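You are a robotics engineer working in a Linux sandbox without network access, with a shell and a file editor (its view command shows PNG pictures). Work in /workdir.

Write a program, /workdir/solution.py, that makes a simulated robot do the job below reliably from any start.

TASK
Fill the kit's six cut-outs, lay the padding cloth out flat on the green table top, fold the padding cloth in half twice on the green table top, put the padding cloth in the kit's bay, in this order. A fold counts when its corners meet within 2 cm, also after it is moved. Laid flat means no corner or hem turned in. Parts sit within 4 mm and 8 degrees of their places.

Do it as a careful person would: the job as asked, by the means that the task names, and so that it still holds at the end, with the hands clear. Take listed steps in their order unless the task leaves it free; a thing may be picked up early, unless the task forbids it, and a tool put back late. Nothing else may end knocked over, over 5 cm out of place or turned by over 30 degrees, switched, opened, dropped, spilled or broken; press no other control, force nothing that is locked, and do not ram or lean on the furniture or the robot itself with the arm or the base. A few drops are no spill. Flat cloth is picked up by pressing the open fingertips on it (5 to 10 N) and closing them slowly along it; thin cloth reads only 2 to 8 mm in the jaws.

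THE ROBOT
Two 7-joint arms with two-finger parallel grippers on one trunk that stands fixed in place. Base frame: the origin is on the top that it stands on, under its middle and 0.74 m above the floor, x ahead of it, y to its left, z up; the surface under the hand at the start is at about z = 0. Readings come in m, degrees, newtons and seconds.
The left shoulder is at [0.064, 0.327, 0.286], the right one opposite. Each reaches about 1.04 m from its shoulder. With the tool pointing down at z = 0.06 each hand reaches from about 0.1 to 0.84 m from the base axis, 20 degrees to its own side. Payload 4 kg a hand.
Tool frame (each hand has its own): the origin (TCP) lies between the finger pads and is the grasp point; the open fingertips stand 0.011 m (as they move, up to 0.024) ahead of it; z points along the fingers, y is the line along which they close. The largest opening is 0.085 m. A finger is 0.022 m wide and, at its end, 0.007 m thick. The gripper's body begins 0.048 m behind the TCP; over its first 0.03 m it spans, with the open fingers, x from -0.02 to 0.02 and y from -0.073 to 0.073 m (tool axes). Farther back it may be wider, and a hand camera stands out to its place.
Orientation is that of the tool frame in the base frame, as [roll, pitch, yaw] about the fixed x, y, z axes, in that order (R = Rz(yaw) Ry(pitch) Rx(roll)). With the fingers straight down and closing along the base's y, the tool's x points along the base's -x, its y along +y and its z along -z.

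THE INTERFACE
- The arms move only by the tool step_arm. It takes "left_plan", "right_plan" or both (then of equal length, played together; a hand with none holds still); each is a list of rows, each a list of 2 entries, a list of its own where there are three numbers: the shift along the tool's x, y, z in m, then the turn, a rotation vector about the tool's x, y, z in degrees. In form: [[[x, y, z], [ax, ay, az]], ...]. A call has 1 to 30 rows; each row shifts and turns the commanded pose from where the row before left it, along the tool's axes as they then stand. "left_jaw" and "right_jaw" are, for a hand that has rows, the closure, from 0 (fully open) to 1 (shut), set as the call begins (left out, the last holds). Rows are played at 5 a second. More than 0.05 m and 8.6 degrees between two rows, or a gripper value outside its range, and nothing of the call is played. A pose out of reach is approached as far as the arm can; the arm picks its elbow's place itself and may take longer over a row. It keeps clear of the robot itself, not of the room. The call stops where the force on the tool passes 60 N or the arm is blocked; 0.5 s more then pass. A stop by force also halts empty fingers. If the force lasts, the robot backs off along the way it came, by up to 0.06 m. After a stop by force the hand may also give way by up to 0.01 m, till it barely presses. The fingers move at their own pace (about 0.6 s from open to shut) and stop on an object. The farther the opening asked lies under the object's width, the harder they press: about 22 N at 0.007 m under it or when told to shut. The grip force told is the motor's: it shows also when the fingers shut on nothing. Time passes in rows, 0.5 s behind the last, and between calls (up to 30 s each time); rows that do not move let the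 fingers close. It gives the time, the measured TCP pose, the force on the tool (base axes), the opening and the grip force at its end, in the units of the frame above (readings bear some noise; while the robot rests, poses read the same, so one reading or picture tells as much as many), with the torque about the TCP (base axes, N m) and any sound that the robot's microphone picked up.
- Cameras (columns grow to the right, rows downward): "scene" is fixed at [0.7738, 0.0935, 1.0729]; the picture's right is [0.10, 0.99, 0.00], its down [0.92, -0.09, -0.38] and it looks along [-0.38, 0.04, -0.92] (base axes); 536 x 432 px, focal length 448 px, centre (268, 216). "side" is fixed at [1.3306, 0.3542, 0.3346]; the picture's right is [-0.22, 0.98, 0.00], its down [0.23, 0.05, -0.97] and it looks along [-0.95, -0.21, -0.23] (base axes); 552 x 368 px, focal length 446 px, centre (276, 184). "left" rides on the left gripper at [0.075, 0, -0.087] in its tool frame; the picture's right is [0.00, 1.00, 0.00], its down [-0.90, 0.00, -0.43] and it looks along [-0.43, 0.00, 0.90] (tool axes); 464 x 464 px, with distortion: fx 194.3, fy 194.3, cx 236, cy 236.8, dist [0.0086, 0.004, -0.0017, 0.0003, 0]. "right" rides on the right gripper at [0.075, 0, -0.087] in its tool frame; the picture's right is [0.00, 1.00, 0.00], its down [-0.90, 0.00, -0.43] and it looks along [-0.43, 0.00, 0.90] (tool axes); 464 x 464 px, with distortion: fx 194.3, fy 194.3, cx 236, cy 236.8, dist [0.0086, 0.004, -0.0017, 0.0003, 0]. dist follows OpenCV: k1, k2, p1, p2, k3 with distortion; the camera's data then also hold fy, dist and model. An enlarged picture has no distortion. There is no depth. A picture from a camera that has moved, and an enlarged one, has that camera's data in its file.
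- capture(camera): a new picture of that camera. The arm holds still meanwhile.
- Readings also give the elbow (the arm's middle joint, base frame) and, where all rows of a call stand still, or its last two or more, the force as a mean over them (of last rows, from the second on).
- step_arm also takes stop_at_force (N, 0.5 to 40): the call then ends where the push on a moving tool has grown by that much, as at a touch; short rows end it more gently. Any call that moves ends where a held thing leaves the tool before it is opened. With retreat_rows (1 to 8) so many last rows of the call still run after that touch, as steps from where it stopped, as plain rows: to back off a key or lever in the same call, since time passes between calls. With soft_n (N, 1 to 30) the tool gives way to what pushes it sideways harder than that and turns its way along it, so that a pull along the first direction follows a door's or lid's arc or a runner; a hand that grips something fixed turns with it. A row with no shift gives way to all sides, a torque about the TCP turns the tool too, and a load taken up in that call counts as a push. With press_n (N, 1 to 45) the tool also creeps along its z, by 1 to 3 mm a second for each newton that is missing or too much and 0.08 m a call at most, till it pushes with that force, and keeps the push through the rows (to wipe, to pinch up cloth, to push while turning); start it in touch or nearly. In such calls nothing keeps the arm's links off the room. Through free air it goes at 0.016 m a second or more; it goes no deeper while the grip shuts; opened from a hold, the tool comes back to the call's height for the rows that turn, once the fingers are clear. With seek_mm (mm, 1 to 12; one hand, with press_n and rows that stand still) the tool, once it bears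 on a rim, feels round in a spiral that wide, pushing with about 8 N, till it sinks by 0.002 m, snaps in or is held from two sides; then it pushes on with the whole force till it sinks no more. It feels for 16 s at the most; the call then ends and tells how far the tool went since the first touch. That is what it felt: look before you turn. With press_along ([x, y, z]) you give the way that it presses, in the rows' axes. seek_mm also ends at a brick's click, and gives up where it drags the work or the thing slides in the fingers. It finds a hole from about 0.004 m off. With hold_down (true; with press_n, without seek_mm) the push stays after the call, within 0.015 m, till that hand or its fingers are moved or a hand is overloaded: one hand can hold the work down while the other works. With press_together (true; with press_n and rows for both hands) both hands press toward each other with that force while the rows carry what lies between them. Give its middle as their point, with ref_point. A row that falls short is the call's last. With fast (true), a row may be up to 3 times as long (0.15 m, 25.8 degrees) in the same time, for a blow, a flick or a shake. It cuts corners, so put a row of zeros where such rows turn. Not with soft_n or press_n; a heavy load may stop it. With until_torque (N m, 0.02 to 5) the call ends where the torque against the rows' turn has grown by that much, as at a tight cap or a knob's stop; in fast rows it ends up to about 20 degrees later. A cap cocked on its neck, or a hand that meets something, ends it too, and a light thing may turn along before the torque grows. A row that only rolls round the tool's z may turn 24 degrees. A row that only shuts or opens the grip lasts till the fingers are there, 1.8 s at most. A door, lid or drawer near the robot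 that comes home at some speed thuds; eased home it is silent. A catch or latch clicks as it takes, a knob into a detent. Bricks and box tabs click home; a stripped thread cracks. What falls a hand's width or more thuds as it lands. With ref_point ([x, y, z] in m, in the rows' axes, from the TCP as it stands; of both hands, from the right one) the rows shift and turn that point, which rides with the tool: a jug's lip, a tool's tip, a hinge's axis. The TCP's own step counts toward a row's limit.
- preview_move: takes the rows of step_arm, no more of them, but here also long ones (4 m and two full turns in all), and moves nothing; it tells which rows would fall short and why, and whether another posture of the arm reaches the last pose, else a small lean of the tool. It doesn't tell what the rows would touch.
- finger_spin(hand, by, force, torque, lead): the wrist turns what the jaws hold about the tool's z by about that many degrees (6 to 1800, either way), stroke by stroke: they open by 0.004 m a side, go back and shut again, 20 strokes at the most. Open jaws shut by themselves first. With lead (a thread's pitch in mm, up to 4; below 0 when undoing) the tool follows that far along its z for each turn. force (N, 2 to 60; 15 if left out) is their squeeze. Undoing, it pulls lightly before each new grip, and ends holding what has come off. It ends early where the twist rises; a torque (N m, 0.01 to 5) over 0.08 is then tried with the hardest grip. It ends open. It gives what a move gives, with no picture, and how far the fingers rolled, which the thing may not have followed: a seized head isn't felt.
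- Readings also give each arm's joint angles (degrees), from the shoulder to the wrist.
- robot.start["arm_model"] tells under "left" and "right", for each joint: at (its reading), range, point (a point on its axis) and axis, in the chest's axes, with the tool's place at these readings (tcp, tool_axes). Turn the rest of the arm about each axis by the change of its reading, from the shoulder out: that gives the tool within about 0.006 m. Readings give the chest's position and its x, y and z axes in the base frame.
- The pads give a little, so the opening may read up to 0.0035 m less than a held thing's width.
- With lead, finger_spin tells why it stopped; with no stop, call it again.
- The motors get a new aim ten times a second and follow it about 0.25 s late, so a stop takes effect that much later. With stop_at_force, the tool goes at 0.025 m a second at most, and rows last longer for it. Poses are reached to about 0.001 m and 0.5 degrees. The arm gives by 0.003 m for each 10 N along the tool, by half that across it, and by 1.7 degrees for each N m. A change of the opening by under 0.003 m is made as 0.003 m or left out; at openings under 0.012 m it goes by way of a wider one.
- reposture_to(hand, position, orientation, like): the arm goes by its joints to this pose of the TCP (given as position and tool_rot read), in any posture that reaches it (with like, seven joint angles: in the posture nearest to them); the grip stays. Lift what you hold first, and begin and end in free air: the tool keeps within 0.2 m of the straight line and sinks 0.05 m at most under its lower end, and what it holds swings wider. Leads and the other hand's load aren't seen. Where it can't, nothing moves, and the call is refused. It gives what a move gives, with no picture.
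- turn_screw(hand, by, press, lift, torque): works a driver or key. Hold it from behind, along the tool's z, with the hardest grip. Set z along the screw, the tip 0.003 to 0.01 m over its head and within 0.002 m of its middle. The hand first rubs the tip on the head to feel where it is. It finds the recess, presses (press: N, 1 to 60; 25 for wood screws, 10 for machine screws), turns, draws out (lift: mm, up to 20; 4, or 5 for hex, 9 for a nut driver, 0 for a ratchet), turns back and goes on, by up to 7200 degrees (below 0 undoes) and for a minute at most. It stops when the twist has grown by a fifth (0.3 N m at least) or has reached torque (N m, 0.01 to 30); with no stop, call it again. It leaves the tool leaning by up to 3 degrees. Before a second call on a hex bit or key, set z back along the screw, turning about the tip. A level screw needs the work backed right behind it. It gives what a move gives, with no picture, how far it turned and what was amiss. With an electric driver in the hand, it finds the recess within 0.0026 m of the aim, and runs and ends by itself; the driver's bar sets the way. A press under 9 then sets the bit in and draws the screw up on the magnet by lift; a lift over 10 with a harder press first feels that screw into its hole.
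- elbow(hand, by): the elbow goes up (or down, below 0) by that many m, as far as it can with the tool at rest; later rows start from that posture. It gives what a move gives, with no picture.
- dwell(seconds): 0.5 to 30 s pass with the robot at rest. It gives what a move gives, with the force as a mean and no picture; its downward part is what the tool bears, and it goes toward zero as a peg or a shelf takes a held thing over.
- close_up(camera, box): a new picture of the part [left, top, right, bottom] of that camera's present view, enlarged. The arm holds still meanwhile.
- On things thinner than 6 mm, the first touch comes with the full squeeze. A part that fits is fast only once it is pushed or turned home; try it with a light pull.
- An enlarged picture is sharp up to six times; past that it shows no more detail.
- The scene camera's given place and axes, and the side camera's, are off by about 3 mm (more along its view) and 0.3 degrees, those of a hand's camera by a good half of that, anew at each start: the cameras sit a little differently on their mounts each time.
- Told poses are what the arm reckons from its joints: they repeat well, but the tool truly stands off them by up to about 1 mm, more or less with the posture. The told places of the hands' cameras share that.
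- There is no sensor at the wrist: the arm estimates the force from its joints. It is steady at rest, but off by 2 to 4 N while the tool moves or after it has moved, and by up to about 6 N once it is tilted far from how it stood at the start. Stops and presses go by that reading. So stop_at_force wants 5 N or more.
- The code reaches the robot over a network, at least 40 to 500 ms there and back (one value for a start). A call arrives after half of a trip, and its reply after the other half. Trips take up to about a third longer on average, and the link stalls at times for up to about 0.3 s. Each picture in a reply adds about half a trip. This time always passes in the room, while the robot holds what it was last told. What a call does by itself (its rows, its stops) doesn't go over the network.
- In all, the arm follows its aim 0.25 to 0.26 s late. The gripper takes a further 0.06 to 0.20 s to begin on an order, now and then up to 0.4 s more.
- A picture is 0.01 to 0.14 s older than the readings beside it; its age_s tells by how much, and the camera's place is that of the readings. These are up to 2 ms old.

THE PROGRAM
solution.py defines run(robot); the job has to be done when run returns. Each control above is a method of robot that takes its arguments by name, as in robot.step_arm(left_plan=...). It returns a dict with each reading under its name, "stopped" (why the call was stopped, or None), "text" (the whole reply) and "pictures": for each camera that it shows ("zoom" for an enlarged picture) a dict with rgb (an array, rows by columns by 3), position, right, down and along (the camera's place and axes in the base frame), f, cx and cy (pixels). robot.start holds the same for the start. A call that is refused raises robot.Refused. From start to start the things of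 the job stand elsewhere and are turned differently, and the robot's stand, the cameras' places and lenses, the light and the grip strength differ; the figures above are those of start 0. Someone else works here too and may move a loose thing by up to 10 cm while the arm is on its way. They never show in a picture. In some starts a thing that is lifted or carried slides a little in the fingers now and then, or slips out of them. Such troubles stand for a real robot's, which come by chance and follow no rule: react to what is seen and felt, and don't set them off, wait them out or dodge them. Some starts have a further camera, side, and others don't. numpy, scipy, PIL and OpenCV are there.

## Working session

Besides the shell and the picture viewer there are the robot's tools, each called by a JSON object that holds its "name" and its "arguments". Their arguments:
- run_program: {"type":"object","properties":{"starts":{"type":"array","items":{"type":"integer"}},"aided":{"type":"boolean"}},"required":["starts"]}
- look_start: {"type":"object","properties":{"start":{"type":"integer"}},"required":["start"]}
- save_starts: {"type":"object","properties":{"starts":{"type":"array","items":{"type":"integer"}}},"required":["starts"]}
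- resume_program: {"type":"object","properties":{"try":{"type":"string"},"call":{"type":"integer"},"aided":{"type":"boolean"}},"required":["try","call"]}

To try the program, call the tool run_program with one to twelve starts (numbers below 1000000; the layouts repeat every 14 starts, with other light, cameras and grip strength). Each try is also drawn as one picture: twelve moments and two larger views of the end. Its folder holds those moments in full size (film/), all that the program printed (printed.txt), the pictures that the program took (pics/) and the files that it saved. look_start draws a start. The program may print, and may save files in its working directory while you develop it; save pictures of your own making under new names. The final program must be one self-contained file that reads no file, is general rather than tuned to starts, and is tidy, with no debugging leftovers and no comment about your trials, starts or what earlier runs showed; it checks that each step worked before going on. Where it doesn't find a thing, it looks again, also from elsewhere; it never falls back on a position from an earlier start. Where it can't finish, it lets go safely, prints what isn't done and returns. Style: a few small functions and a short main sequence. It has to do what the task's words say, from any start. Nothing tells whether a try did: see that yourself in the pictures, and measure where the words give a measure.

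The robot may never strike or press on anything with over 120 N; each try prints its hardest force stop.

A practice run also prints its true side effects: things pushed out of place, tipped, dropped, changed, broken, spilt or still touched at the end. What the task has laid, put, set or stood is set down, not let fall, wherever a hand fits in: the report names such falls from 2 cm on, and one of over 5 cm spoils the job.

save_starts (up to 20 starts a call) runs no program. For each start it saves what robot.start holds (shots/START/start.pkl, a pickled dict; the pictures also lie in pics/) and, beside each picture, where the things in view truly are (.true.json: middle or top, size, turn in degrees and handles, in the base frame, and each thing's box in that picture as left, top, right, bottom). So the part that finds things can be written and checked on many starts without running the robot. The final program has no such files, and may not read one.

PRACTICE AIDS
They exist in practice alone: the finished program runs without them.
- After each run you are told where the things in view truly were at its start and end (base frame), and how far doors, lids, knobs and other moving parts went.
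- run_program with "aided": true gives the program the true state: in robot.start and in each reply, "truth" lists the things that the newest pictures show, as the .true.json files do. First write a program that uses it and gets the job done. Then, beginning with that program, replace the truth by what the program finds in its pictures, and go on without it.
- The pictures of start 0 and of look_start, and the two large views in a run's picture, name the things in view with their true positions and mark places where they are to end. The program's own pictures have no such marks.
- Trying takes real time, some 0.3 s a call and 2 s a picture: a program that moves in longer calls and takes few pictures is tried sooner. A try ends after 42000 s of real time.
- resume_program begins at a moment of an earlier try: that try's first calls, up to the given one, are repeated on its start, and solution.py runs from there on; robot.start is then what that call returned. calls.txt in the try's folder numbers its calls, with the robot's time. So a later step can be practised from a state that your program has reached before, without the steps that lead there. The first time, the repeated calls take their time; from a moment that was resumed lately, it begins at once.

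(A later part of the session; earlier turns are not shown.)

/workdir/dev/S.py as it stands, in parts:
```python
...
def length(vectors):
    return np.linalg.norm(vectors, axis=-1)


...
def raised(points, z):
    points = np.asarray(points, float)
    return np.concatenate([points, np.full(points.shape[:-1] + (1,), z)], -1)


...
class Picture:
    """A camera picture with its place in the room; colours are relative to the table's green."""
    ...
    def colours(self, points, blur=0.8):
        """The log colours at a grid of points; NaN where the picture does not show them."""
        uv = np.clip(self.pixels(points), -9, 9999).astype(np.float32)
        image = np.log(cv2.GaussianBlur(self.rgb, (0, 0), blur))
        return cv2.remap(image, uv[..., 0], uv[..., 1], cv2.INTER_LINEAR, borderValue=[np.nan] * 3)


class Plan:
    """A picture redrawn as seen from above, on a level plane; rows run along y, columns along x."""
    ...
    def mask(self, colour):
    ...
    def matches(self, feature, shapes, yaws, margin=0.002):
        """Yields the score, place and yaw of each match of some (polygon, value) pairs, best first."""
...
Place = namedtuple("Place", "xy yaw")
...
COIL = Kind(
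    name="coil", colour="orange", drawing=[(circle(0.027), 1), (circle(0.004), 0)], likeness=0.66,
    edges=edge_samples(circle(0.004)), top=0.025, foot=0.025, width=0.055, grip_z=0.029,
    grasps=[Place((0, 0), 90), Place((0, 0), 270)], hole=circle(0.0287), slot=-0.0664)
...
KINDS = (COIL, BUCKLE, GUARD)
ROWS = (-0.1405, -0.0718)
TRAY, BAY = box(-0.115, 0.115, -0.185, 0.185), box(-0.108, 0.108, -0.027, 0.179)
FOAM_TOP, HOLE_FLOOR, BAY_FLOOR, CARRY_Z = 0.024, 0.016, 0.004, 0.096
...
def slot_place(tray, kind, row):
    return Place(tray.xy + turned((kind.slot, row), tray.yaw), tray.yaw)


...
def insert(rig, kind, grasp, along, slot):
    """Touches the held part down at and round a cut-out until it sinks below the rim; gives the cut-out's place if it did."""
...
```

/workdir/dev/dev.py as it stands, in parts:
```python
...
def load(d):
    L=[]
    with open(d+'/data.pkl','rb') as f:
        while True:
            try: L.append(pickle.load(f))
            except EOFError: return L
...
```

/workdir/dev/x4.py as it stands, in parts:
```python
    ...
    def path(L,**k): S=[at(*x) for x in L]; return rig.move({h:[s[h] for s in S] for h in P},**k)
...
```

```bash
cd /workdir && cut -c1-330 runs/123_start69/log.txt; cat src/c_kit.py
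```

```text
  666 tray 0.7241 [0.246 0.54 ] 270
  674 CLOTH calls 7 [[0.355 0.   ] 0 [[-0.045  0.045] 360] [[0.246 0.54 ] 270]]
  684   # SURVEY area 1.00 (517 151 3) (205 146 7) (204 -167 10) (513 -159 10) open 0.99 top 0.011 sides [312 313 309 310] diag [446 433]
  684 frame [316. 313. 312. 313.] [439. 448.] hems [310. 312. 314. 313.] missing [4. 3. 4. 1.] [5. 3. 4. 1.]
  684   # FLAT calls 12 (517 151 3) (205 146 7) (204 -167 10) (513 -159 10) open 0.99 top 0.011 sides [312 313 309 310] diag [446 433]
  686   tip c2@3mm 0.003069 0.01
  689   tip c3@4mm 0.00465 0.01
  689 fold at [ 0.3576 -0.0082] 270 0.03234 [n [-159.  153.  154. -155.] e [-159. -154.  159.  151.]] [89.97 270] calls 16
  700    short right 0.1834 [0.3577 0.128  0.2351] 270 at [  0.4882   0.0036   0.2686 247.1997  -0.2619  -0.1069] [7.9 63.2 -97.4 65.6 68 106.7 -11.5]
  708    short left 0.1278 [ 0.3575 -0.1443  0.062 ] 89.97 at [ 0.3568 -0.1443  0.1898 90.0002  0.2    -0.1   ] [89.6 54.6 72.5 73.2 -51.1 86.4 66.6]
  708    short right 0.1945 [0.3577 0.128  0.062 ] 270 at [  0.4442   0.0451   0.2152 254.7     -0.0264  -0.0965] [22.9 41.1 -40.9 73.7 26.5 74.5 11]
  723 reposture left [11.8 43.8 80.5 57.7 -45.6 106.7 49]
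  734 RESULT fold1 [309 310]
  734   # folded (517 151 3) (205 146 7) (204 -167 10) (513 -159 10) open 0.99 top 0.011 sides [312 313 309 310] diag [446 433]
  734 CHECK excess [  2. 156.  -2. 157.] astray 3 missing [3 2 2 0] calls 33
  734   step 0.006056
  734   step 0.005688
  746   # SURVEY area 1.00 (517 151 3) (205 146 7) (204 -167 10) (513 -159 10) open 0.99 top 0.011 sides [312 313 309 310] diag [446 433]
  746 frame [316. 314. 313. 313.] [439. 449.] hems [311. 312. 312. 314.] missing [4. 2. 2. 1.] [4. 2. 2. 1.]
  746   # FLAT calls 38 (517 151 3) (205 146 7) (204 -167 10) (513 -159 10) open 0.99 top 0.011 sides [312 313 309 310] diag [446 433]
  748   tip c2@3mm 0.003067 0.01
  751   tip c3@4mm 0.004264 0.01
  751 fold at [ 0.3577 -0.0083] 269.8 0.2231 [n [-159.  153.  153. -156.] e [-160. -154.  159.  150.]] [89.78 269.8] calls 42
  761    short right 0.1711 [0.3582 0.1279 0.2344] 269.8 at [  0.4791   0.011    0.2658 248.6997  -0.3158   0.0158] [9.3 65.1 -100.6 66.6 70.6 108.7 -12.7]
  768    short left 0.1269 [ 0.3572 -0.1445  0.062 ] 89.78 at [ 0.3572 -0.144   0.1889 89.6986 -0.4021 -0.3979] [91.8 60.7 84.3 73.5 -59.9 93 71.3]
  768    short right 0.189 [0.3582 0.1279 0.062 ] 269.8 at [  0.4391   0.0498   0.2139 255.5999   0.1217   0.072 ] [28.5 38.7 -30.5 74 19.4 72.5 16.3]
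  782 reposture left [11.7 42.9 78.9 58.4 -44.1 105.9 48.5]
  794 RESULT fold1 [309 310]
  794   # folded (517 151 3) (205 146 7) (204 -167 10) (513 -159 10) open 0.99 top 0.011 sides [312 313 309 310] diag [446 433]
  794 CHECK excess [  3. 158.  -2. 155.] astray 4 missing [3 2 2 0] calls 59
  794   step 0.00652
  794   step 0.005918
  794 FAILED dev time limit
  800 END real 998.6


# ---------------------------------------------------------------- the kit and its parts

def circle(radius):
    return radius * unit(np.arange(0, 360, 10)).T


def box(x0, x1, y0, y1):
    return np.array([[x0, y0], [x1, y0], [x1, y1], [x0, y1]])


def angle_shape(size, thickness):
    low, high, inner = -size / 2, size / 2, thickness - size / 2
    return np.array([[low, low], [high, low], [high, inner], [inner, inner], [inner, high], [low, high]])


def plate_edges():
    """The outer sides and the ends of a buckle's two side plates."""
    sides = [((0.017 * s, y), (s, 0)) for s in (1, -1) for y in np.linspace(-0.02, 0.02, 13)]
    ends = [((x * s, 0.024 * e), (0, e))
            for s in (1, -1) for e in (1, -1) for x in (0.0149, 0.0153, 0.0157)]
    return tuple(np.array(column, float) for column in zip(*sides + ends))


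Place = namedtuple("Place", "xy yaw")
Kind = namedtuple("Kind", "name colour drawing likeness edges top foot width grip_z grasps hole slot")
COIL = Kind(
    name="coil", colour="orange", drawing=[(circle(0.027), 1), (circle(0.004), 0)], likeness=0.66,
    edges=edge_samples(circle(0.004)), top=0.025, foot=0.025, width=0.055, grip_z=0.029,
    grasps=[Place((0, 0), 90), Place((0, 0), 270)], hole=circle(0.0287), slot=-0.0664)
BUCKLE = Kind(
    name="buckle", colour="grey",
    drawing=[(box(-0.017, 0.017, -0.023, 0.023), 0.7), (box(-0.013, 0.013, -0.011, 0.017), -0.5),
             (box(-0.013, 0.013, -0.017, -0.011), -1.5)], likeness=0.4,
    edges=plate_edges(), top=0.016, foot=0.004, width=0.034, grip_z=0.031,
    grasps=[Place((0, 0), 90), Place((0, 0), 270)], hole=box(-0.018, 0.018, -0.025, 0.025), slot=0.0065)
GUARD = Kind(
    name="guard", colour="red", drawing=[(angle_shape(0.04, 0.005), 1)], likeness=0.66,
    edges=edge_samples(angle_shape(0.04, 0.005)), top=0.035, foot=0.0, width=0.005, grip_z=0.0375,
    grasps=[Place(xy, yaw + flip) for out in (0.005, 0.017) for flip in (0, 180)
            for xy, yaw in (((-0.0175, out), 90), ((out, -0.0175), 0))],
    hole=angle_shape(0.042, 0.007), slot=0.0752)
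KINDS = (COIL, BUCKLE, GUARD)
ROWS = (-0.1405, -0.0718)
TRAY, BAY = box(-0.115, 0.115, -0.185, 0.185), box(-0.108, 0.108, -0.027, 0.179)
FOAM_TOP, HOLE_FLOOR, BAY_FLOOR, CARRY_Z = 0.024, 0.016, 0.004, 0.096
VIEWS = (Pose((0.52, 0.14), 0.33, 180), Pose((0.42, 0.02), 0.3, 90), Pose((0.53, 0.42), 0.35, 215),
         Pose((0.5, 0.2), 0.3, 270), Pose((0.38, -0.12), 0.3, 150), Pose((0.68, 0.3), 0.3, 150))


def views(rig):
    """Yields pictures of the table from one viewpoint after another."""
    for view in VIEWS:
        pose = rig.pose("left")
        outside = shoulder("left") - max(reach("left", pose.xy), 0.4) * unit(easy_yaw("left", pose.xy))
        rig.go("left", Pose(pose.xy, max(pose.z, 0.13)), Pose(outside, max(pose.z, 0.16)), view, gap=0.0)
        if rig.balance("left"):
            yield rig.picture("left")


def find_tray(rig):
    """The tray's place, from its grey foam with the cut-outs and the blue bay beside that."""
    drawing = [(TRAY, 1), (BAY, -1)] + [(kind.hole + (kind.slot, row), 0) for kind in KINDS for row in ROWS]
    for picture in views(rig):
        plan = Plan(picture, (0.45, 0.3), 0.6, 0.003, FOAM_TOP)
        score, xy, yaw = next(plan.matches(1.0 * plan.mask("grey") - plan.mask("blue"), drawing, range(0, 360, 3)))
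        dev.log("tray", score, xy, yaw)  #dev
        if score > 0.62:
            return Place(xy, yaw)
    raise Failed("the kit's tray was not found")


def clearance(tray, xy):
    """How far outside the tray a place is; below zero inside it."""
    return max(abs(turned(xy - tray.xy, -tray.yaw)) - TRAY.max(0))


def ground(tray, xy):
    """The height of what a loose part would stand on at a place."""
    if clearance(tray, xy) > 0:
        return 0.0
    return FOAM_TOP if turned(xy - tray.xy, -tray.yaw)[1] < -0.028 else BAY_FLOOR


def slot_place(tray, kind, row):
    return Place(tray.xy + turned((kind.slot, row), tray.yaw), tray.yaw)


def part_matches(plan, kind, step):
    feature = np.clip(plan.light, -1.5, 0.7) if kind is BUCKLE else plan.mask(kind.colour)
    return plan.matches(feature, kind.drawing, [0] if kind is COIL else range(0, 360, step))


def spot_parts(picture, kind, tray):
    """Yields the score and rough place of whatever looks like a loose part of a kind."""
    plan = Plan(picture, (0.4, 0.15), 0.5, 0.002, kind.top * 0.8)
    table = plan.mask("green") | plan.mask("yellow")
    foreign = np.any([plan.mask(each) for each in ("orange", "red", "yellow") if each != kind.colour], 0)
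    for score, xy, _ in itertools.islice(part_matches(plan, kind, 15), 25):
        distance = length(plan.xy - xy)
        core, ring = distance < 0.02, abs(distance - 0.048) < 0.012
        if score < 0.35 or table[core].mean() > 0.8 or kind is BUCKLE and foreign[core].mean() > 0.12:
            continue
        if xy[0] < 0.04 or length(xy) < 0.1:
            continue
        if clearance(tray, xy) < 0:
            yield score - (0.5 if ground(tray, xy) == FOAM_TOP or kind is BUCKLE else 0), xy
        elif table[ring].mean() > 0.5:
            yield score, xy


def loose_parts(rig, kind, tray, stray):
    """Yields places to try for a loose part, each with its picture; doubtful ones come last."""
    doubtful = []
    for picture in views(rig):
        if stray is not None:
            yield stray, picture
            stray = None
        for score, xy in spot_parts(picture, kind, tray):
            if score > 0.55:
                yield xy, picture
            else:
                doubtful.append((score, xy, picture))
    for _, xy, picture in sorted(doubtful, key=lambda spot: -spot[0])[:10]:
        yield xy, picture


def free_spot(picture, near):
    """A bare place on the table that both hands get to."""
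    plan = Plan(picture, (0.4, 0.1), 0.4, 0.004)
    bare = cv2.morphologyEx(plan.mask("green").astype(np.uint8), cv2.MORPH_CLOSE, plan.disc(0.004))
    room = cv2.distanceTransform(bare, cv2.DIST_L2, 5) * plan.cell
    room *= (abs(reach("left", plan.xy) - 0.48) < 0.13) & (abs(reach("right", plan.xy) - 0.5) < 0.17)
    if room.max() < 0.045:
        raise Failed("there is no bare place on the table to set a part down")
    merit = np.minimum(room, 0.1) - 0.05 * length(plan.xy - near)
    return plan.xy.reshape(-1, 2)[merit.argmax()]


def measure_part(picture, kind, guess, radius, base):
    """The exact place of an upright part near a guess, or None."""
    matches = part_matches(Plan(picture, guess, radius, 0.001, base + kind.top), kind, 4)
    score, xy, yaw = max(itertools.islice(matches, 3), key=lambda match: match[0] - 4 * length(match[1] - guess))
    xy, yaw, share = fit_edges(picture, kind.edges, xy, yaw, base + kind.top, base + kind.foot, 0.35)
    measure_part.dbg = score, share  #dev
    if kind is BUCKLE:  # the black gap beside the cam tells its two ends apart
        across = np.linspace((-0.009, -0.0145), (0.009, -0.0145), 9)
        ends = picture.colours(raised(xy + turned([across, -across], yaw), base + kind.top))
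        yaw += 180 * (ends[0].mean() > ends[1].mean())
    alike = score > kind.likeness or score > 0.45 and share > 0.85  # a close neighbour spoils the score, not the edges
    return Place(xy, yaw) if alike and share > 0.55 and score + share > 1.15 else None


def lying_guard(picture, guess, base):
    """Where a toppled guard lies, the way of its length, and whether it stands on both legs like a tent; or None."""
    plan = Plan(picture, guess, 0.1, 0.001, base)
    blobs = [blob for blob in plan.blobs(plan.mask("red") | plan.mask("pink"), 0.002) if blob.sum() > 600]
    if not blobs:
        return None
    red = min(blobs, key=lambda blob: length(plan.xy[blob] - guess).min())
    centre, eye, fits = plan.xy[red].mean(0), picture.position - (0, 0, base), []

    def shadow(xy, yaw, tent):
        covered = False
        for leg in box(0, 0.04, 0, 0.005), box(0, 0.005, 0, 0.04):
            section = turned(leg, -135) + (0, 0.0318) if tent else leg - (0.0025, 0)
            points = np.array([(x, y, z) for x in (-0.0175, 0.0175) for y, z in section])
            flat = eye[:2] + (xy + turned(points[:, :2], yaw) - eye[:2]) * eye[2] / (eye[2] - points[:, 2:])
            covered |= plan.within(cv2.convexHull(np.float32(flat))[:, 0])
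        return covered

    for tent, yaw in itertools.product((False, True), range(0, 360, 4)):
        xy = 2 * centre - plan.xy[shadow(centre, yaw, tent)].mean(0)
        xy += centre - plan.xy[shadow(xy, yaw, tent)].mean(0)
        covered = shadow(xy, yaw, tent)
        fits.append(((covered & red).sum() / (covered | red).sum(), Place(xy, yaw), tent))
    overlap, place, tent = max(fits, key=lambda fit: fit[0])
    dev.log("  lying", overlap, place, tent, "other", max(fit[0] for fit in fits if fit[2] != tent or abs(wrap(fit[1].yaw - place.yaw, 0, 180)) > 30), dev.nearest(place.xy))  #dev
    return (place, tent) if overlap > 0.8 else None


def measure_hole(picture, kind, guess, radius):
    """An empty cut-out's exact place, or None."""
    plan = Plan(picture, guess.xy, radius, 0.001, FOAM_TOP)
    score, xy, yaw = next(plan.matches(plan.light, [(kind.hole, -1)], guess.yaw + np.arange(-6, 7, 2)))
    xy, yaw, share = fit_edges(picture, edge_samples(kind.hole), xy, yaw, FOAM_TOP, FOAM_TOP, 0.1)
    measure_hole.dbg = score, share  #dev
    return Place(xy, guess.yaw if kind is COIL else yaw) if score > 0.6 and share > 0.5 else None
```

```bash
cd /workdir && ls runs/123_start69/pics | head; cat src/b_eyes.py; grep -h " tray " runs/1[01][0-9]_*/log.txt runs/12*/log.txt | awk '{print $3}' | sort -n | awk '{a[NR]=$1} END {print NR; for(i=1;i<=12;i++) printf a[i]" "; print ""; print a[int(NR/4)], a[int(NR/2)], a[NR]}'
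```

```text
395_left.json
395_left.png
396_left.json
396_left.png
398_zoom.json
398_zoom.png
400_zoom.json
400_zoom.png
405_zoom.json
405_zoom.png


# ---------------------------------------------------------------- pictures

CAMERA = (0.075, 0, -0.087)


class Picture:
    """A camera picture with its place in the room; colours are relative to the table's green."""

    def __init__(self, data, green=1.0):
        self.rgb = (np.asarray(data["rgb"], np.float32) + 2) / np.float32(green)
        self.position = np.array(data["position"])
        self.axes = np.array([data["right"], data["down"], data["along"]]).T
        self.focal = np.array([data["f"], data.get("fy") or data["f"]])
        self.centre = np.array([data["cx"], data["cy"]])
        self.dist = data.get("dist")

    def pixels(self, points):
        seen = (np.asarray(points, float) - self.position) @ self.axes
        flat = seen[..., :2] / np.maximum(seen[..., 2:], 1e-3)
        if self.dist is not None:
            k1, k2, p1, p2, k3 = self.dist
            x, y = np.clip(flat[..., 0], -3, 3), np.clip(flat[..., 1], -3, 3)
            r = x * x + y * y
            scale = 1 + r * (k1 + r * (k2 + r * k3))
            flat = np.stack([x * scale + 2 * p1 * x * y + p2 * (r + 2 * x * x),
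                             y * scale + 2 * p2 * x * y + p1 * (r + 2 * y * y)], -1)
        return self.centre + self.focal * flat

    def colours(self, points, blur=0.8):
        """The log colours at a grid of points; NaN where the picture does not show them."""
        uv = np.clip(self.pixels(points), -9, 9999).astype(np.float32)
        image = np.log(cv2.GaussianBlur(self.rgb, (0, 0), blur))
        return cv2.remap(image, uv[..., 0], uv[..., 1], cv2.INTER_LINEAR, borderValue=[np.nan] * 3)


class Plan:
    """A picture redrawn as seen from above, on a level plane; rows run along y, columns along x."""

    def __init__(self, picture, centre, half, cell, z=0.0):
        self.cell, self.z = cell, z
        steps = np.arange(-round(half / cell), round(half / cell) + 1) * cell
        self.xy = np.asarray(centre) + np.dstack(np.meshgrid(steps, steps))
        red, green, blue = np.moveaxis(picture.colours(raised(self.xy, z)), -1, 0)
        self.seen = np.isfinite(green)
        self.light, self.red, self.blue = green, red - green, blue - green

    def mask(self, colour):
        red, blue = self.red, self.blue
        return {"green": (abs(red) < 0.16) & (abs(blue) < 0.2),
                "orange": (red > 0.78) & (blue < -0.3),
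                "red": (red > 0.7) & (blue > -0.3),
                "pink": (red > 0.42) & (blue > -0.15),
                "yellow": (red > 0.25) & (red < 0.78) & (blue < -0.22),
                "grey": (red > 0.1) & (red < 0.5) & (abs(blue - 0.15) < 0.2) & (self.light > -0.5),
                "blue": (blue > 0.35) & (red < 0.25)}[colour]

    def disc(self, radius):
        size = 2 * round(radius / self.cell) + 1
        return cv2.getStructuringElement(cv2.MORPH_ELLIPSE, (size, size))

    def grown(self, mask, by):
        return cv2.dilate(mask.astype(np.uint8), self.disc(by)) > 0

    def blobs(self, mask, bridge):
        """The mask's connected patches, largest first, with gaps up to bridge closed."""
        closed = cv2.morphologyEx(mask.astype(np.uint8), cv2.MORPH_CLOSE, self.disc(bridge / 2))
        _, labels, stats, _ = cv2.connectedComponentsWithStats(closed)
        return [labels == 1 + i for i in np.argsort(-stats[1:, 4])[:40]]

    def matches(self, feature, shapes, yaws, margin=0.002):
        """Yields the score, place and yaw of each match of some (polygon, value) pairs, best first."""
        radius = max(length(shape).max() for shape, _ in shapes)
        size = int(np.ceil((radius + margin) / self.cell))
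        feature = np.nan_to_num(feature.astype(np.float32))
        feature += np.float32(0.01) * (np.indices(feature.shape).sum(0) % 2)
        best, best_yaw = -1, 0
        for yaw in yaws:
            drawing = np.zeros((2 * size + 1,) * 2, np.float32)
            for shape, value in shapes:
                corners = np.round((turned(shape, yaw) / self.cell + size) * 16).astype(np.int32)
                cv2.fillPoly(drawing, [corners], value, shift=4)
            scores = cv2.matchTemplate(feature, cv2.GaussianBlur(drawing, (0, 0), 1), cv2.TM_CCOEFF_NORMED)
            best, best_yaw = np.maximum(best, scores), np.where(scores > best, yaw, best_yaw)
        places = self.xy[size:-size, size:-size]
        while True:
            cell = np.unravel_index(best.argmax(), best.shape)
            yield best[cell], places[cell], best_yaw[cell]
            best[length(places - places[cell]) < 1.5 * radius] = -1

    def within(self, polygon):
        corners = np.round((polygon - self.xy[0, 0]) / self.cell).astype(np.int32)
        return cv2.fillPoly(np.zeros(self.seen.shape, np.uint8), [corners], 1) > 0


class Rig(Arms):
    """The arms together with the cameras on their hands."""

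    def __init__(self, robot):
        super().__init__(robot)
        self.green, self.latest = {}, None
        self.bias = {hand: np.zeros(2) for hand in SIDE}

    def picture(self, hand, point=None, radius=None):
        """A hand camera's whole view, or an enlargement of what lies round a point."""
        pose = self.pose(hand)
        rotation = tool_rotation(pose.yaw, pose.tilt)
        if point is None:
            data = self.call("capture", camera=hand)["pictures"][hand]
        else:
            x, y, z = (rotation.inv().apply(point + raised(circle(radius), 0) - raised(pose.xy, pose.z)) - CAMERA).T
            rim = (236, 236.8) + 194.3 * (np.array([y, -0.903 * x - 0.43 * z]) / np.maximum(0.903 * z - 0.43 * x, 0.03)).T
            frame = np.r_[np.clip(rim.min(0), 0, 424), np.clip(rim.max(0), 40, 464)]
            data = self.call("close_up", camera=hand, box=frame.tolist())["pictures"]["zoom"]
        self.latest = Picture(data, self.green.get(hand, 1.0))
        self.latest.position -= raised(turned(self.bias[hand], pose.yaw), 0)
        return self.latest

    def look(self, hand, point, yaw, radius, above=0.072, shift=0, step=0.045):
        """Brings a hand's camera over a point and takes an enlarged picture of it."""
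        there = Pose(point[:2] + 0.055 * unit(yaw) + shift, point[2] + above, yaw)
        if length(np.hstack(self.pose(hand))[:4] - np.hstack(there[:3])) > 0.002:
            self.travel(hand, there, step=step, settle=1)
        self.balance(hand)
        return self.picture(hand, point, radius)

    def balance(self, hand):
        """Learns how a camera sees the table's green; tells whether that is known."""
        if hand not in self.green:
            rgb = cv2.GaussianBlur(self.picture(hand).rgb, (0, 0), 1.5).reshape(-1, 3)
            green = (rgb[:, 0] < 0.9 * rgb[:, 1]) & (rgb[:, 2] < rgb[:, 1]) & (rgb[:, 1] > 25)
            if green.mean() > 0.03:
                self.green[hand] = np.median(rgb[green], 0)
        return hand in self.green


def edge_samples(polygon, spacing=0.002):
    """Points along a counter-clockwise polygon's sides, and the outward normals there."""
    points, normals = [], []
    for start, end in zip(polygon, np.roll(polygon, -1, 0)):
        count = max(round(length(end - start) / spacing) - 1, 1)
        points += list(np.linspace(start, end, count + 2)[1:-1])
        normals += [unit(heading(end - start) - 90)] * count
    return np.array(points), np.array(normals)


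def fit_edges(picture, edges, xy, yaw, top, foot, faint):
    """Shifts and turns an upright shape onto its outline; also tells the share of it that fits."""
    for span in (0.004, 0.0022, 0.0022):
        arms, normals = turned(edges[0], yaw), turned(edges[1], yaw)
        facing = np.sum((picture.position[:2] - xy - arms) * normals, 1) > 0
        offsets = np.arange(span, -span, -0.0001)
        grid = np.concatenate([(xy + arms)[:, None] + offsets[:, None] * normals[:, None],
                               np.where(facing, foot, top)[:, None, None] + 0 * offsets[:, None]], 2)
        colours = np.nan_to_num(picture.colours(grid, blur=1.3))
        change = length(colours[:, 6:] - colours[:, :-6])
        peaks = (change[:, 1:-1] >= change[:, :-2]) & (change[:, 1:-1] > change[:, 2:])
        peaks &= change[:, 1:-1] > np.maximum(faint * change.max(1, keepdims=True), 0.09)
        found, out = peaks.any(1), offsets[4 + peaks.argmax(1)]
        moves = np.c_[normals, cross(arms, normals) / 0.03, np.ones(len(out))]
        model = np.vstack([moves[found], np.diag([0.01, 0.01, 0.3, 1])])
        wanted = np.r_[out[found], 0, 0, 0, 0] * 1000
        shift = least_squares(lambda p: model @ p - wanted, np.zeros(4),
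                              loss="cauchy", f_scale=span * 120).x / 1000
        xy, yaw = xy + shift[:2], yaw + np.degrees(shift[2] / 0.03)
    return xy, yaw, np.mean(found & (abs(moves @ shift - out) < 0.0007))
85
0.669 0.6848 0.6965 0.6987 0.7001 0.7011 0.7047 0.715 0.7241 0.7244 0.7324 0.7356 
0.7624 0.7919 0.8828
```

```bash
cd /workdir && cat runs/123_start69/pics/396_left.json | cut -c1-600; ls runs/12[02]_*/pics/*_left.png | wc -l; cat > dev/t30.py <<'E'
import sys,json,glob; sys.path.insert(0,'dev')
from S import *
def loadpic(p,green=None):
    d=json.load(open(p[:-4]+'.json')); d['rgb']=cv2.imread(p)[...,::-1]
    if green is None:
        rgb = cv2.GaussianBlur(Picture(d).rgb, (0, 0), 1.5).reshape(-1, 3)
        g = (rgb[:, 0] < 0.9 * rgb[:, 1]) & (rgb[:, 2] < rgb[:, 1]) & (rgb[:, 1] > 25); green=np.median(rgb[g],0)
    return Picture(d,green),d['rgb'],green
if __name__=='__main__':
    P,rgb,g=loadpic(sys.argv[1])
    plan = Plan(P, (0.45, 0.3), 0.6, 0.003, FOAM_TOP)
    im=np.dstack([plan.mask('grey')*255,plan.mask('green')*160+plan.mask('grey')*255,plan.mask('blue')*255+plan.mask('grey')*255]).clip(0,255).astype(np.uint8)[::-1]
    out=np.hstack([cv2.resize(rgb,(700,700)),cv2.resize(im,(700,700))]); cv2.imwrite('dev/m1.png',out[...,::-1])
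E
python3 dev/t30.py runs/123_start69/pics/396_left.png
```

```text
{"position": [0.5937, 0.141, 0.416], "right": [0.003, -1.0, -0.0038], "down": [-0.9019, -0.0043, 0.4319], "along": [-0.4319, 0.0022, -0.9019], "f": 194.3, "cx": 236.0, "cy": 236.8, "fy": 194.3, "dist": [0.0086, 0.004, -0.0017, 0.0003, 0], "model": "radial", "age_s": 0.038}
383
```

View /workdir/dev/m1.png

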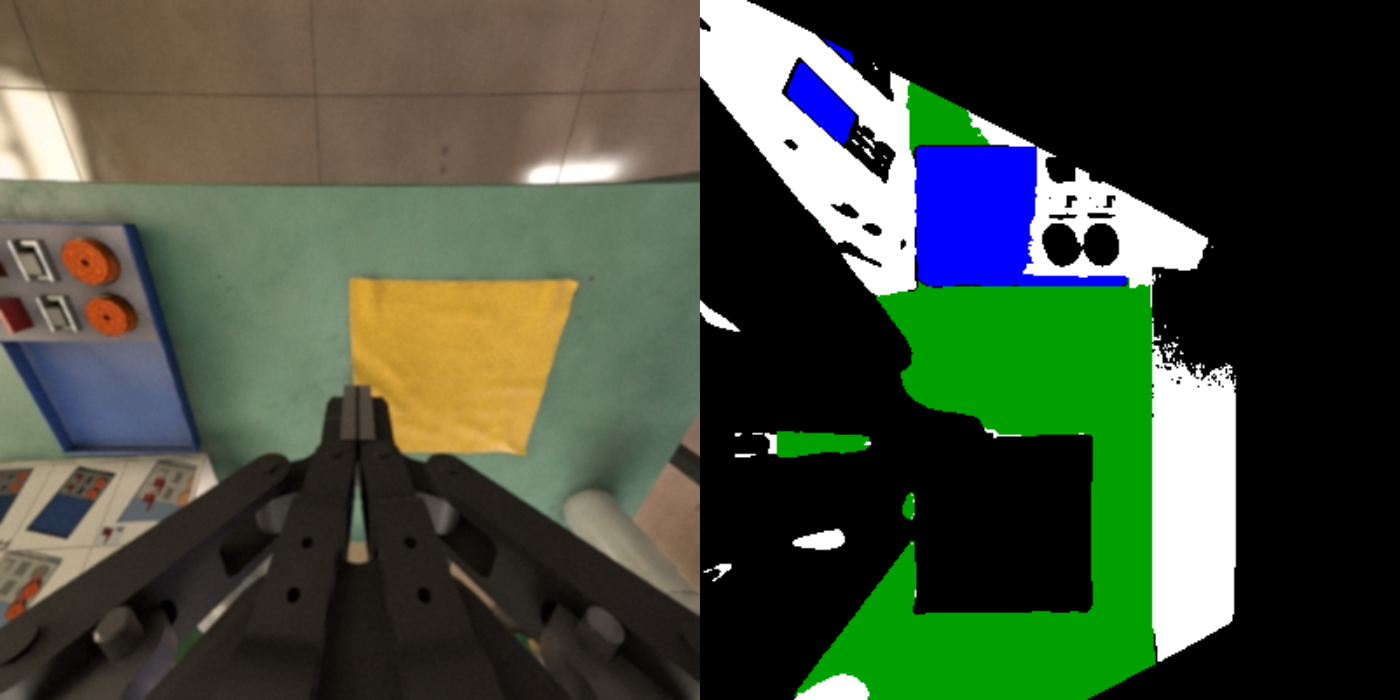

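```bash
cd /workdir && cat > dev/t31.py <<'E'
import sys,re,pickle; sys.path.insert(0,'dev')
from t30 import *
from multiprocessing import Pool
def truth(s):
    l=s%14
    return ((0.3,0.543),90) if l in(3,6) else ((0.4,0.54),90) if l==13 else ((0.594,0.311),45)
def job(p):
    s=int(re.search(r'start(\d+)',p).group(1)); xy0,y0=truth(s)
    P,rgb,g=loadpic(p)
    drawing = [(TRAY, 1), (BAY, -1)] + [(kind.hole + (kind.slot, row), 0) for kind in KINDS for row in ROWS]
    plan = Plan(P, (0.45, 0.3), 0.6, 0.003, FOAM_TOP)
    f=1.0 * plan.mask("grey") - plan.mask("blue")
    a=next(plan.matches(f,drawing,range(y0-6,y0+7,3))); b=next(plan.matches(f,drawing,[y0+k+d for k in(90,180,270) for d in(-3,0,3)]))
    return p,s%14,np.round(P.position,2),round(float(a[0]),2),np.round((a[1]-xy0)*1000),a[2]-y0,round(float(b[0]),2),b[2]-y0
if __name__=='__main__':
    L=[p for p in sorted(glob.glob('runs/*/pics/*_left.png')) if int(p.split('/')[1].split('_')[0])>=100 and not p.endswith('000_left.png')]
    print(len(L))
    R=Pool(4).map(job,L); pickle.dump(R,open('dev/t31.pkl','wb'))
    R.sort(key=lambda r:r[3]-r[6])
    for r in R[:40]: print(*r)
E
nproc; time python3 dev/t31.py
```

```text
2
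364
runs/122_start75/pics/204_left.png 5 [ 0.45 -0.16  0.39] 0.42 [-138. -389.] 6 0.61 180
runs/120_start56/pics/103_left.png 0 [ 0.44 -0.16  0.39] 0.45 [-144. -389.] 6 0.53 183
runs/122_start66/pics/136_left.png 10 [ 0.44 -0.16  0.39] 0.49 [-129. -389.] 6 0.54 177
runs/122_start72/pics/113_left.png 2 [0.48 0.24 0.19] 0.47 [-9. -5.] 0 0.49 270
runs/120_start55/pics/194_left.png 13 [0.6  0.14 0.42] 0.66 [2. 0.] 0 0.67 180
runs/122_start73/pics/772_left.png 3 [0.6  0.14 0.42] 0.55 [ 210. -528.] 0 0.56 180
runs/123_start69/pics/396_left.png 13 [0.59 0.14 0.42] 0.71 [-1.  3.] 0 0.72 180
runs/122_start69/pics/228_left.png 13 [0.59 0.14 0.42] 0.73 [-1.  3.] 0 0.73 180
runs/123_start69/pics/395_left.png 13 [0.59 0.14 0.42] 0.72 [-1.  0.] 0 0.72 180
runs/120_start59/pics/154_left.png 3 [0.5  0.27 0.39] 0.56 [ 195. -351.] 0 0.55 270
runs/120_start64/pics/162_left.png 8 [ 0.45 -0.16  0.39] 0.46 [-132. -389.] 6 0.45 177
runs/122_start69/pics/146_left.png 13 [0.59 0.14 0.42] 0.74 [-1.  0.] 0 0.73 180
runs/122_start69/pics/175_left.png 13 [0.6  0.14 0.42] 0.74 [-1.  3.] 0 0.73 180
runs/122_start69/pics/198_left.png 13 [0.6  0.14 0.42] 0.74 [-1.  3.] 0 0.73 180
runs/122_start73/pics/1418_left.png 3 [ 0.44 -0.16  0.39] 0.48 [ 195. -615.] 0 0.47 87
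runs/122_start73/pics/1420_left.png 3 [0.75 0.26 0.39] 0.55 [ 231. -402.] 0 0.54 270
runs/120_start55/pics/123_left.png 13 [0.6  0.14 0.42] 0.69 [-1.  0.] 0 0.67 180
runs/120_start55/pics/100_left.png 13 [0.59 0.14 0.42] 0.68 [2. 0.] 0 0.66 180
runs/120_start55/pics/147_left.png 13 [0.6  0.14 0.42] 0.68 [-1.  0.] 0 0.66 180
runs/120_start55/pics/171_left.png 13 [0.59 0.14 0.42] 0.67 [-1.  0.] 0 0.65 180
runs/120_start65/pics/098_left.png 9 [ 0.42 -0.05  0.39] 0.51 [ 99. 100.] 0 0.49 177
runs/122_start69/pics/055_left.png 13 [0.6  0.14 0.42] 0.75 [-1.  3.] 0 0.73 180
runs/122_start69/pics/109_left.png 13 [0.6  0.14 0.42] 0.75 [-1.  3.] 0 0.73 180
runs/120_start55/pics/017_left.png 13 [0.59 0.14 0.42] 0.7 [2. 0.] 0 0.67 180
runs/120_start55/pics/042_left.png 13 [0.59 0.14 0.42] 0.69 [2. 0.] 0 0.66 180
runs/120_start55/pics/074_left.png 13 [0.59 0.14 0.42] 0.7 [2. 0.] 0 0.67 180
runs/120_start62/pics/137_left.png 6 [ 0.42 -0.06  0.39] 0.52 [ 192. -621.] 0 0.49 90
runs/120_start62/pics/358_left.png 6 [0.6  0.14 0.42] 0.68 [-3.  3.] 0 0.65 90
runs/122_start69/pics/008_left.png 13 [0.6  0.14 0.42] 0.76 [-1.  0.] 0 0.73 180
runs/122_start69/pics/009_left.png 13 [0.6  0.14 0.42] 0.76 [-1.  0.] 0 0.73 180
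runs/122_start69/pics/017_left.png 13 [0.59 0.14 0.42] 0.76 [-1.  0.] 0 0.73 180
runs/122_start69/pics/031_left.png 13 [0.59 0.14 0.42] 0.76 [-1.  0.] 0 0.73 180
runs/122_start69/pics/084_left.png 13 [0.59 0.14 0.42] 0.76 [-1.  3.] 0 0.73 180
runs/120_start55/pics/008_left.png 13 [0.6  0.14 0.42] 0.71 [2. 0.] 0 0.67 180
runs/120_start55/pics/009_left.png 13 [0.6  0.14 0.42] 0.71 [2. 0.] 0 0.67 180
runs/120_start62/pics/269_left.png 6 [0.6  0.14 0.42] 0.7 [0. 3.] 0 0.66 90
runs/120_start62/pics/789_left.png 6 [0.6  0.14 0.42] 0.69 [-3.  3.] 0 0.65 90
runs/120_start62/pics/165_left.png 6 [ 0.42 -0.05  0.39] 0.52 [ 192. -621.] 0 0.48 90
runs/120_start62/pics/244_left.png 6 [ 0.42 -0.05  0.39] 0.54 [ 195. -621.] 0 0.5 90
runs/122_start66/pics/045_left.png 10 [ 0.42 -0.06  0.39] 0.52 [123. 106.] -6 0.48 180
real	0m11.880s
user	0m20.759s
sys	0m2.292s
```

```bash
cd /workdir && cat > dev/t32.py <<'E'
import sys; sys.path.insert(0,'dev')
from t30 import *
T=[]
for p in sys.argv[1:]:
    P,rgb,g=loadpic('runs/'+p+'_left.png')
    plan = Plan(P, (0.4, 0.48), 0.36, 0.0015, FOAM_TOP)
    im=np.nan_to_num(np.exp(P.colours(raised(plan.xy,FOAM_TOP)))*g).clip(0,255).astype(np.uint8)[::-1]
    T.append(im)
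while len(T)%3: T.append(T[0]*0)
cv2.imwrite('dev/m1.png',np.vstack([np.hstack(T[i:i+3]) for i in range(0,len(T),3)])[...,::-1])
E
python3 dev/t32.py 122_start69/pics/008 120_start55/pics/008 120_start62/pics/358 120_start62/pics/008 120_start56/pics/008 122_start73/pics/008
```

```text
Traceback (most recent call last):
  File "/workdir/dev/t32.py", line 5, in <module>
    P,rgb,g=loadpic('runs/'+p+'_left.png')
            ~~~~~~~^^^^^^^^^^^^^^^^^^^^^^^
  File "/workdir/dev/t30.py", line 4, in loadpic
    d=json.load(open(p[:-4]+'.json')); d['rgb']=cv2.imread(p)[...,::-1]
                ~~~~^^^^^^^^^^^^^^^^
FileNotFoundError: [Errno 2] No such file or directory: 'runs/120_start56/pics/008_left.json'
```

View /workdir/dev/m1.png

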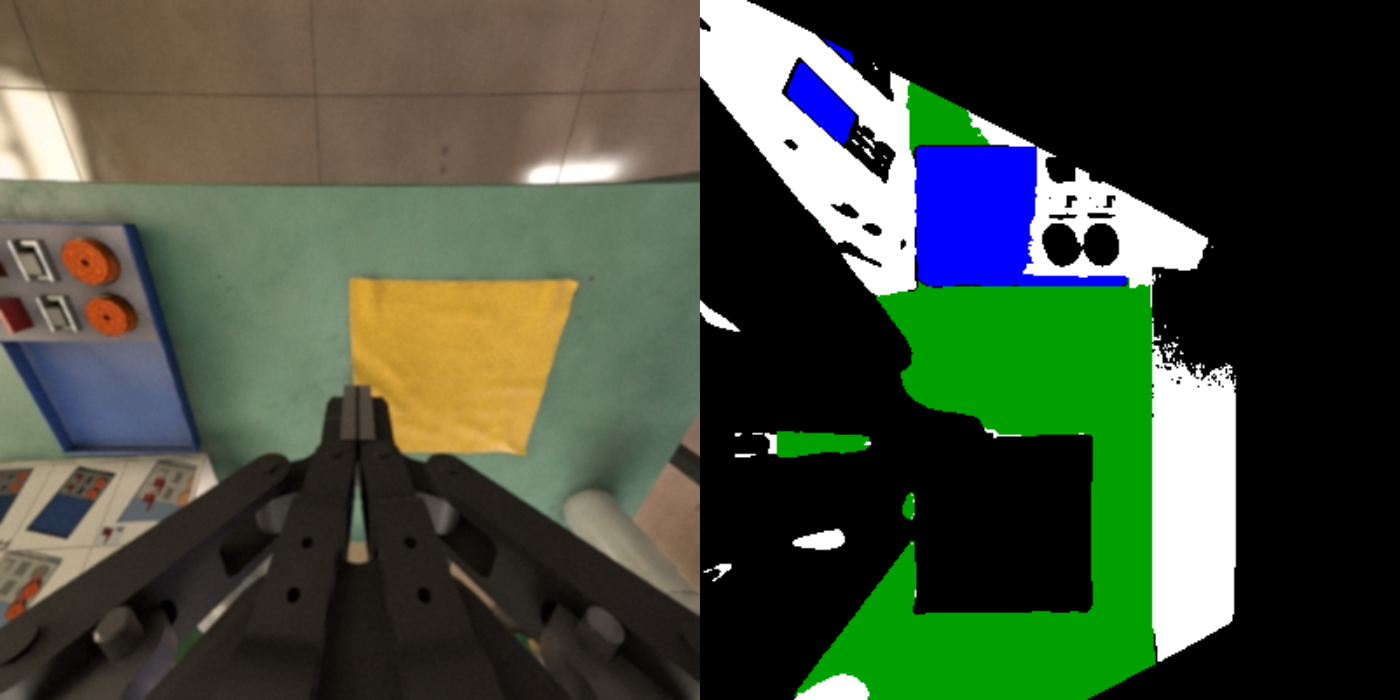

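```bash
cd /workdir && f() { ls runs/$1/pics/*_left.png | sed -n 3p | sed 's/runs.//; s/_left.png//'; }; python3 dev/t32.py 122_start69/pics/008 120_start55/pics/008 120_start62/pics/358 $(f 120_start62) $(f 120_start56) $(f 122_start73)
```

```text
(no output)
```

View /workdir/dev/m1.png

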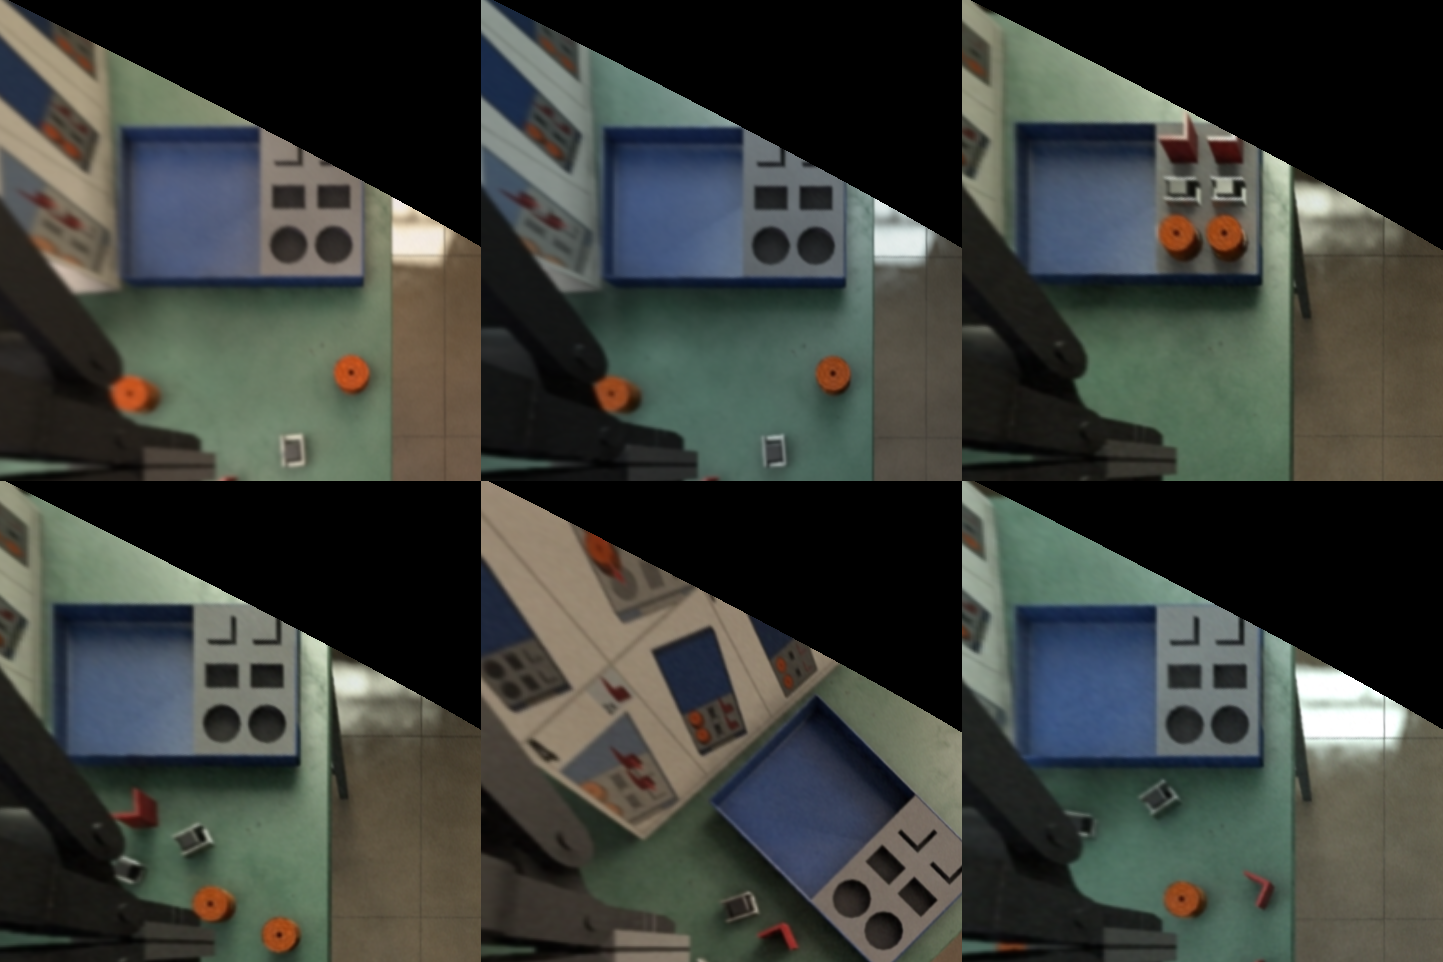

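```bash
cd /workdir && cat > dev/t31.py <<'E'
import sys,re,pickle; sys.path.insert(0,'dev')
from t30 import *
from multiprocessing import Pool
def truth(s):
    l=s%14
    return ((0.3,0.543),90) if l in(3,6) else ((0.4,0.54),90) if l==13 else ((0.594,0.311),45)
def job(p):
    s=int(re.search(r'start(\d+)',p).group(1)); xy0,y0=truth(s)
    P,rgb,g=loadpic(p)
    if length(P.position-(0.595,0.14,0.417))>0.02: return None
    plan = Plan(P, (0.45, 0.3), 0.6, 0.003, FOAM_TOP)
    grey,blue=plan.mask("grey"),plan.mask("blue")
    out=[]
    for v in range(5):
        w=(0,-1,-2,0,-1)[v]
        drawing = [(TRAY, 1), (BAY, -1)] + [(kind.hole + (kind.slot, row), w if kind is COIL else 0) for kind in KINDS for row in ROWS]
        if v==4: drawing=[(TRAY,2),(BAY,-1)]+drawing[2:]
        f=1.0 * grey - blue
        if v in(1,2,4): f=1.0*grey-(blue|plan.mask('orange')|(plan.light<-0.5)&~plan.mask('green'))
        def sc(yaws):
            a=list(next(plan.matches(f,drawing,yaws)))
            if v==3:
                holes=np.any([length(plan.xy-slot_place(Place(a[1],a[2]),COIL,row).xy)<0.022 for row in ROWS],0)
                a[0]-=grey[holes].mean()/2
            return a
        a=sc(range(y0-6,y0+7,3)); b=max((sc([y0+k+d for d in(-3,0,3)]) for k in(90,180,270)),key=lambda a:a[0])
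        out.append((a[0],b[0],length(a[1]-xy0),a[2]-y0))
    return p,s%14,np.array(out)
if __name__=='__main__':
    L=[p for p in sorted(glob.glob('runs/*/pics/*_left.png')) if not p.endswith('000_left.png')]
    R=[r for r in Pool(2).map(job,L) if r and '122_start73/pics/772' not in r[0]]; print(len(L),len(R)); pickle.dump(R,open('dev/t31.pkl','wb'))
    A=np.array([r[2] for r in R])
    for v in range(A.shape[1]):
        print(v,'true',np.percentile(A[:,v,0],[0,1,5,50]),'false',np.percentile(A[:,v,1],[50,95,99,100]),'margin',np.percentile(A[:,v,0]-A[:,v,1],[0,1,5,50]),'err',np.percentile(A[:,v,2],[50,99,100]),'yaw',(A[:,v,3]!=0).sum())
        for i in np.argsort(A[:,v,0]-A[:,v,1])[:3]: print('    ',R[i][0],A[i,v])
E
time python3 dev/t31.py
```

```text
364 302
0 true [0.5865 0.6065 0.7054 0.8022] false [0.6474 0.6762 0.7296 0.7311] margin [-0.0073  0.0006  0.0277  0.1509] err [0.003  0.0076 0.0076] yaw 0
     runs/123_start69/pics/396_left.png [0.7139 0.7212 0.0032 0.    ]
     runs/123_start69/pics/395_left.png [0.7152 0.7225 0.001  0.    ]
     runs/120_start55/pics/194_left.png [0.663  0.6653 0.002  0.    ]
1 true [0.5387 0.5652 0.6358 0.7481] false [0.5242 0.5809 0.5854 0.5886] margin [0.0541 0.0752 0.1168 0.2108] err [0.003 0.005 0.005] yaw 0
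     runs/120_start62/pics/358_left.png [0.5634 0.5093 0.0042 0.    ]
     runs/120_start62/pics/789_left.png [0.5708 0.5088 0.0042 0.    ]
     runs/122_start68/pics/1929_left.png [0.5591 0.4916 0.001  0.    ]
2 true [0.5563 0.577  0.628  0.7316] false [0.4675 0.5209 0.5301 0.5326] margin [0.1179 0.1528 0.1746 0.2607] err [0.003 0.005 0.005] yaw 0
     runs/120_start62/pics/358_left.png [0.5613 0.4434 0.0042 0.    ]
     runs/120_start62/pics/789_left.png [0.5682 0.4432 0.0042 0.    ]
     runs/120_start62/pics/269_left.png [0.5972 0.4504 0.0042 0.    ]
3 true [0.5865 0.6065 0.7054 0.8009] false [0.5346 0.5785 0.5843 0.5872] margin [0.1665 0.1906 0.2073 0.2604] err [0.003  0.0076 0.0076] yaw 0
     runs/120_start62/pics/358_left.png [0.6848 0.5183 0.0042 0.    ]
     runs/120_start62/pics/789_left.png [0.6876 0.52   0.0042 0.    ]
     runs/120_start62/pics/269_left.png [0.7028 0.5146 0.003  0.    ]
4 true [0.4783 0.5243 0.5629 0.6885] false [0.4906 0.5224 0.5319 0.5348] margin [-0.0378  0.0133  0.0725  0.1985] err [0.003 0.005 0.005] yaw 0
     runs/120_start62/pics/358_left.png [0.4783 0.516  0.0042 0.    ]
     runs/120_start62/pics/789_left.png [0.4859 0.5158 0.0042 0.    ]
     runs/120_start62/pics/269_left.png [0.5242 0.5156 0.0042 0.    ]
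real	0m32.684s
user	1m1.696s
sys	0m2.448s
```

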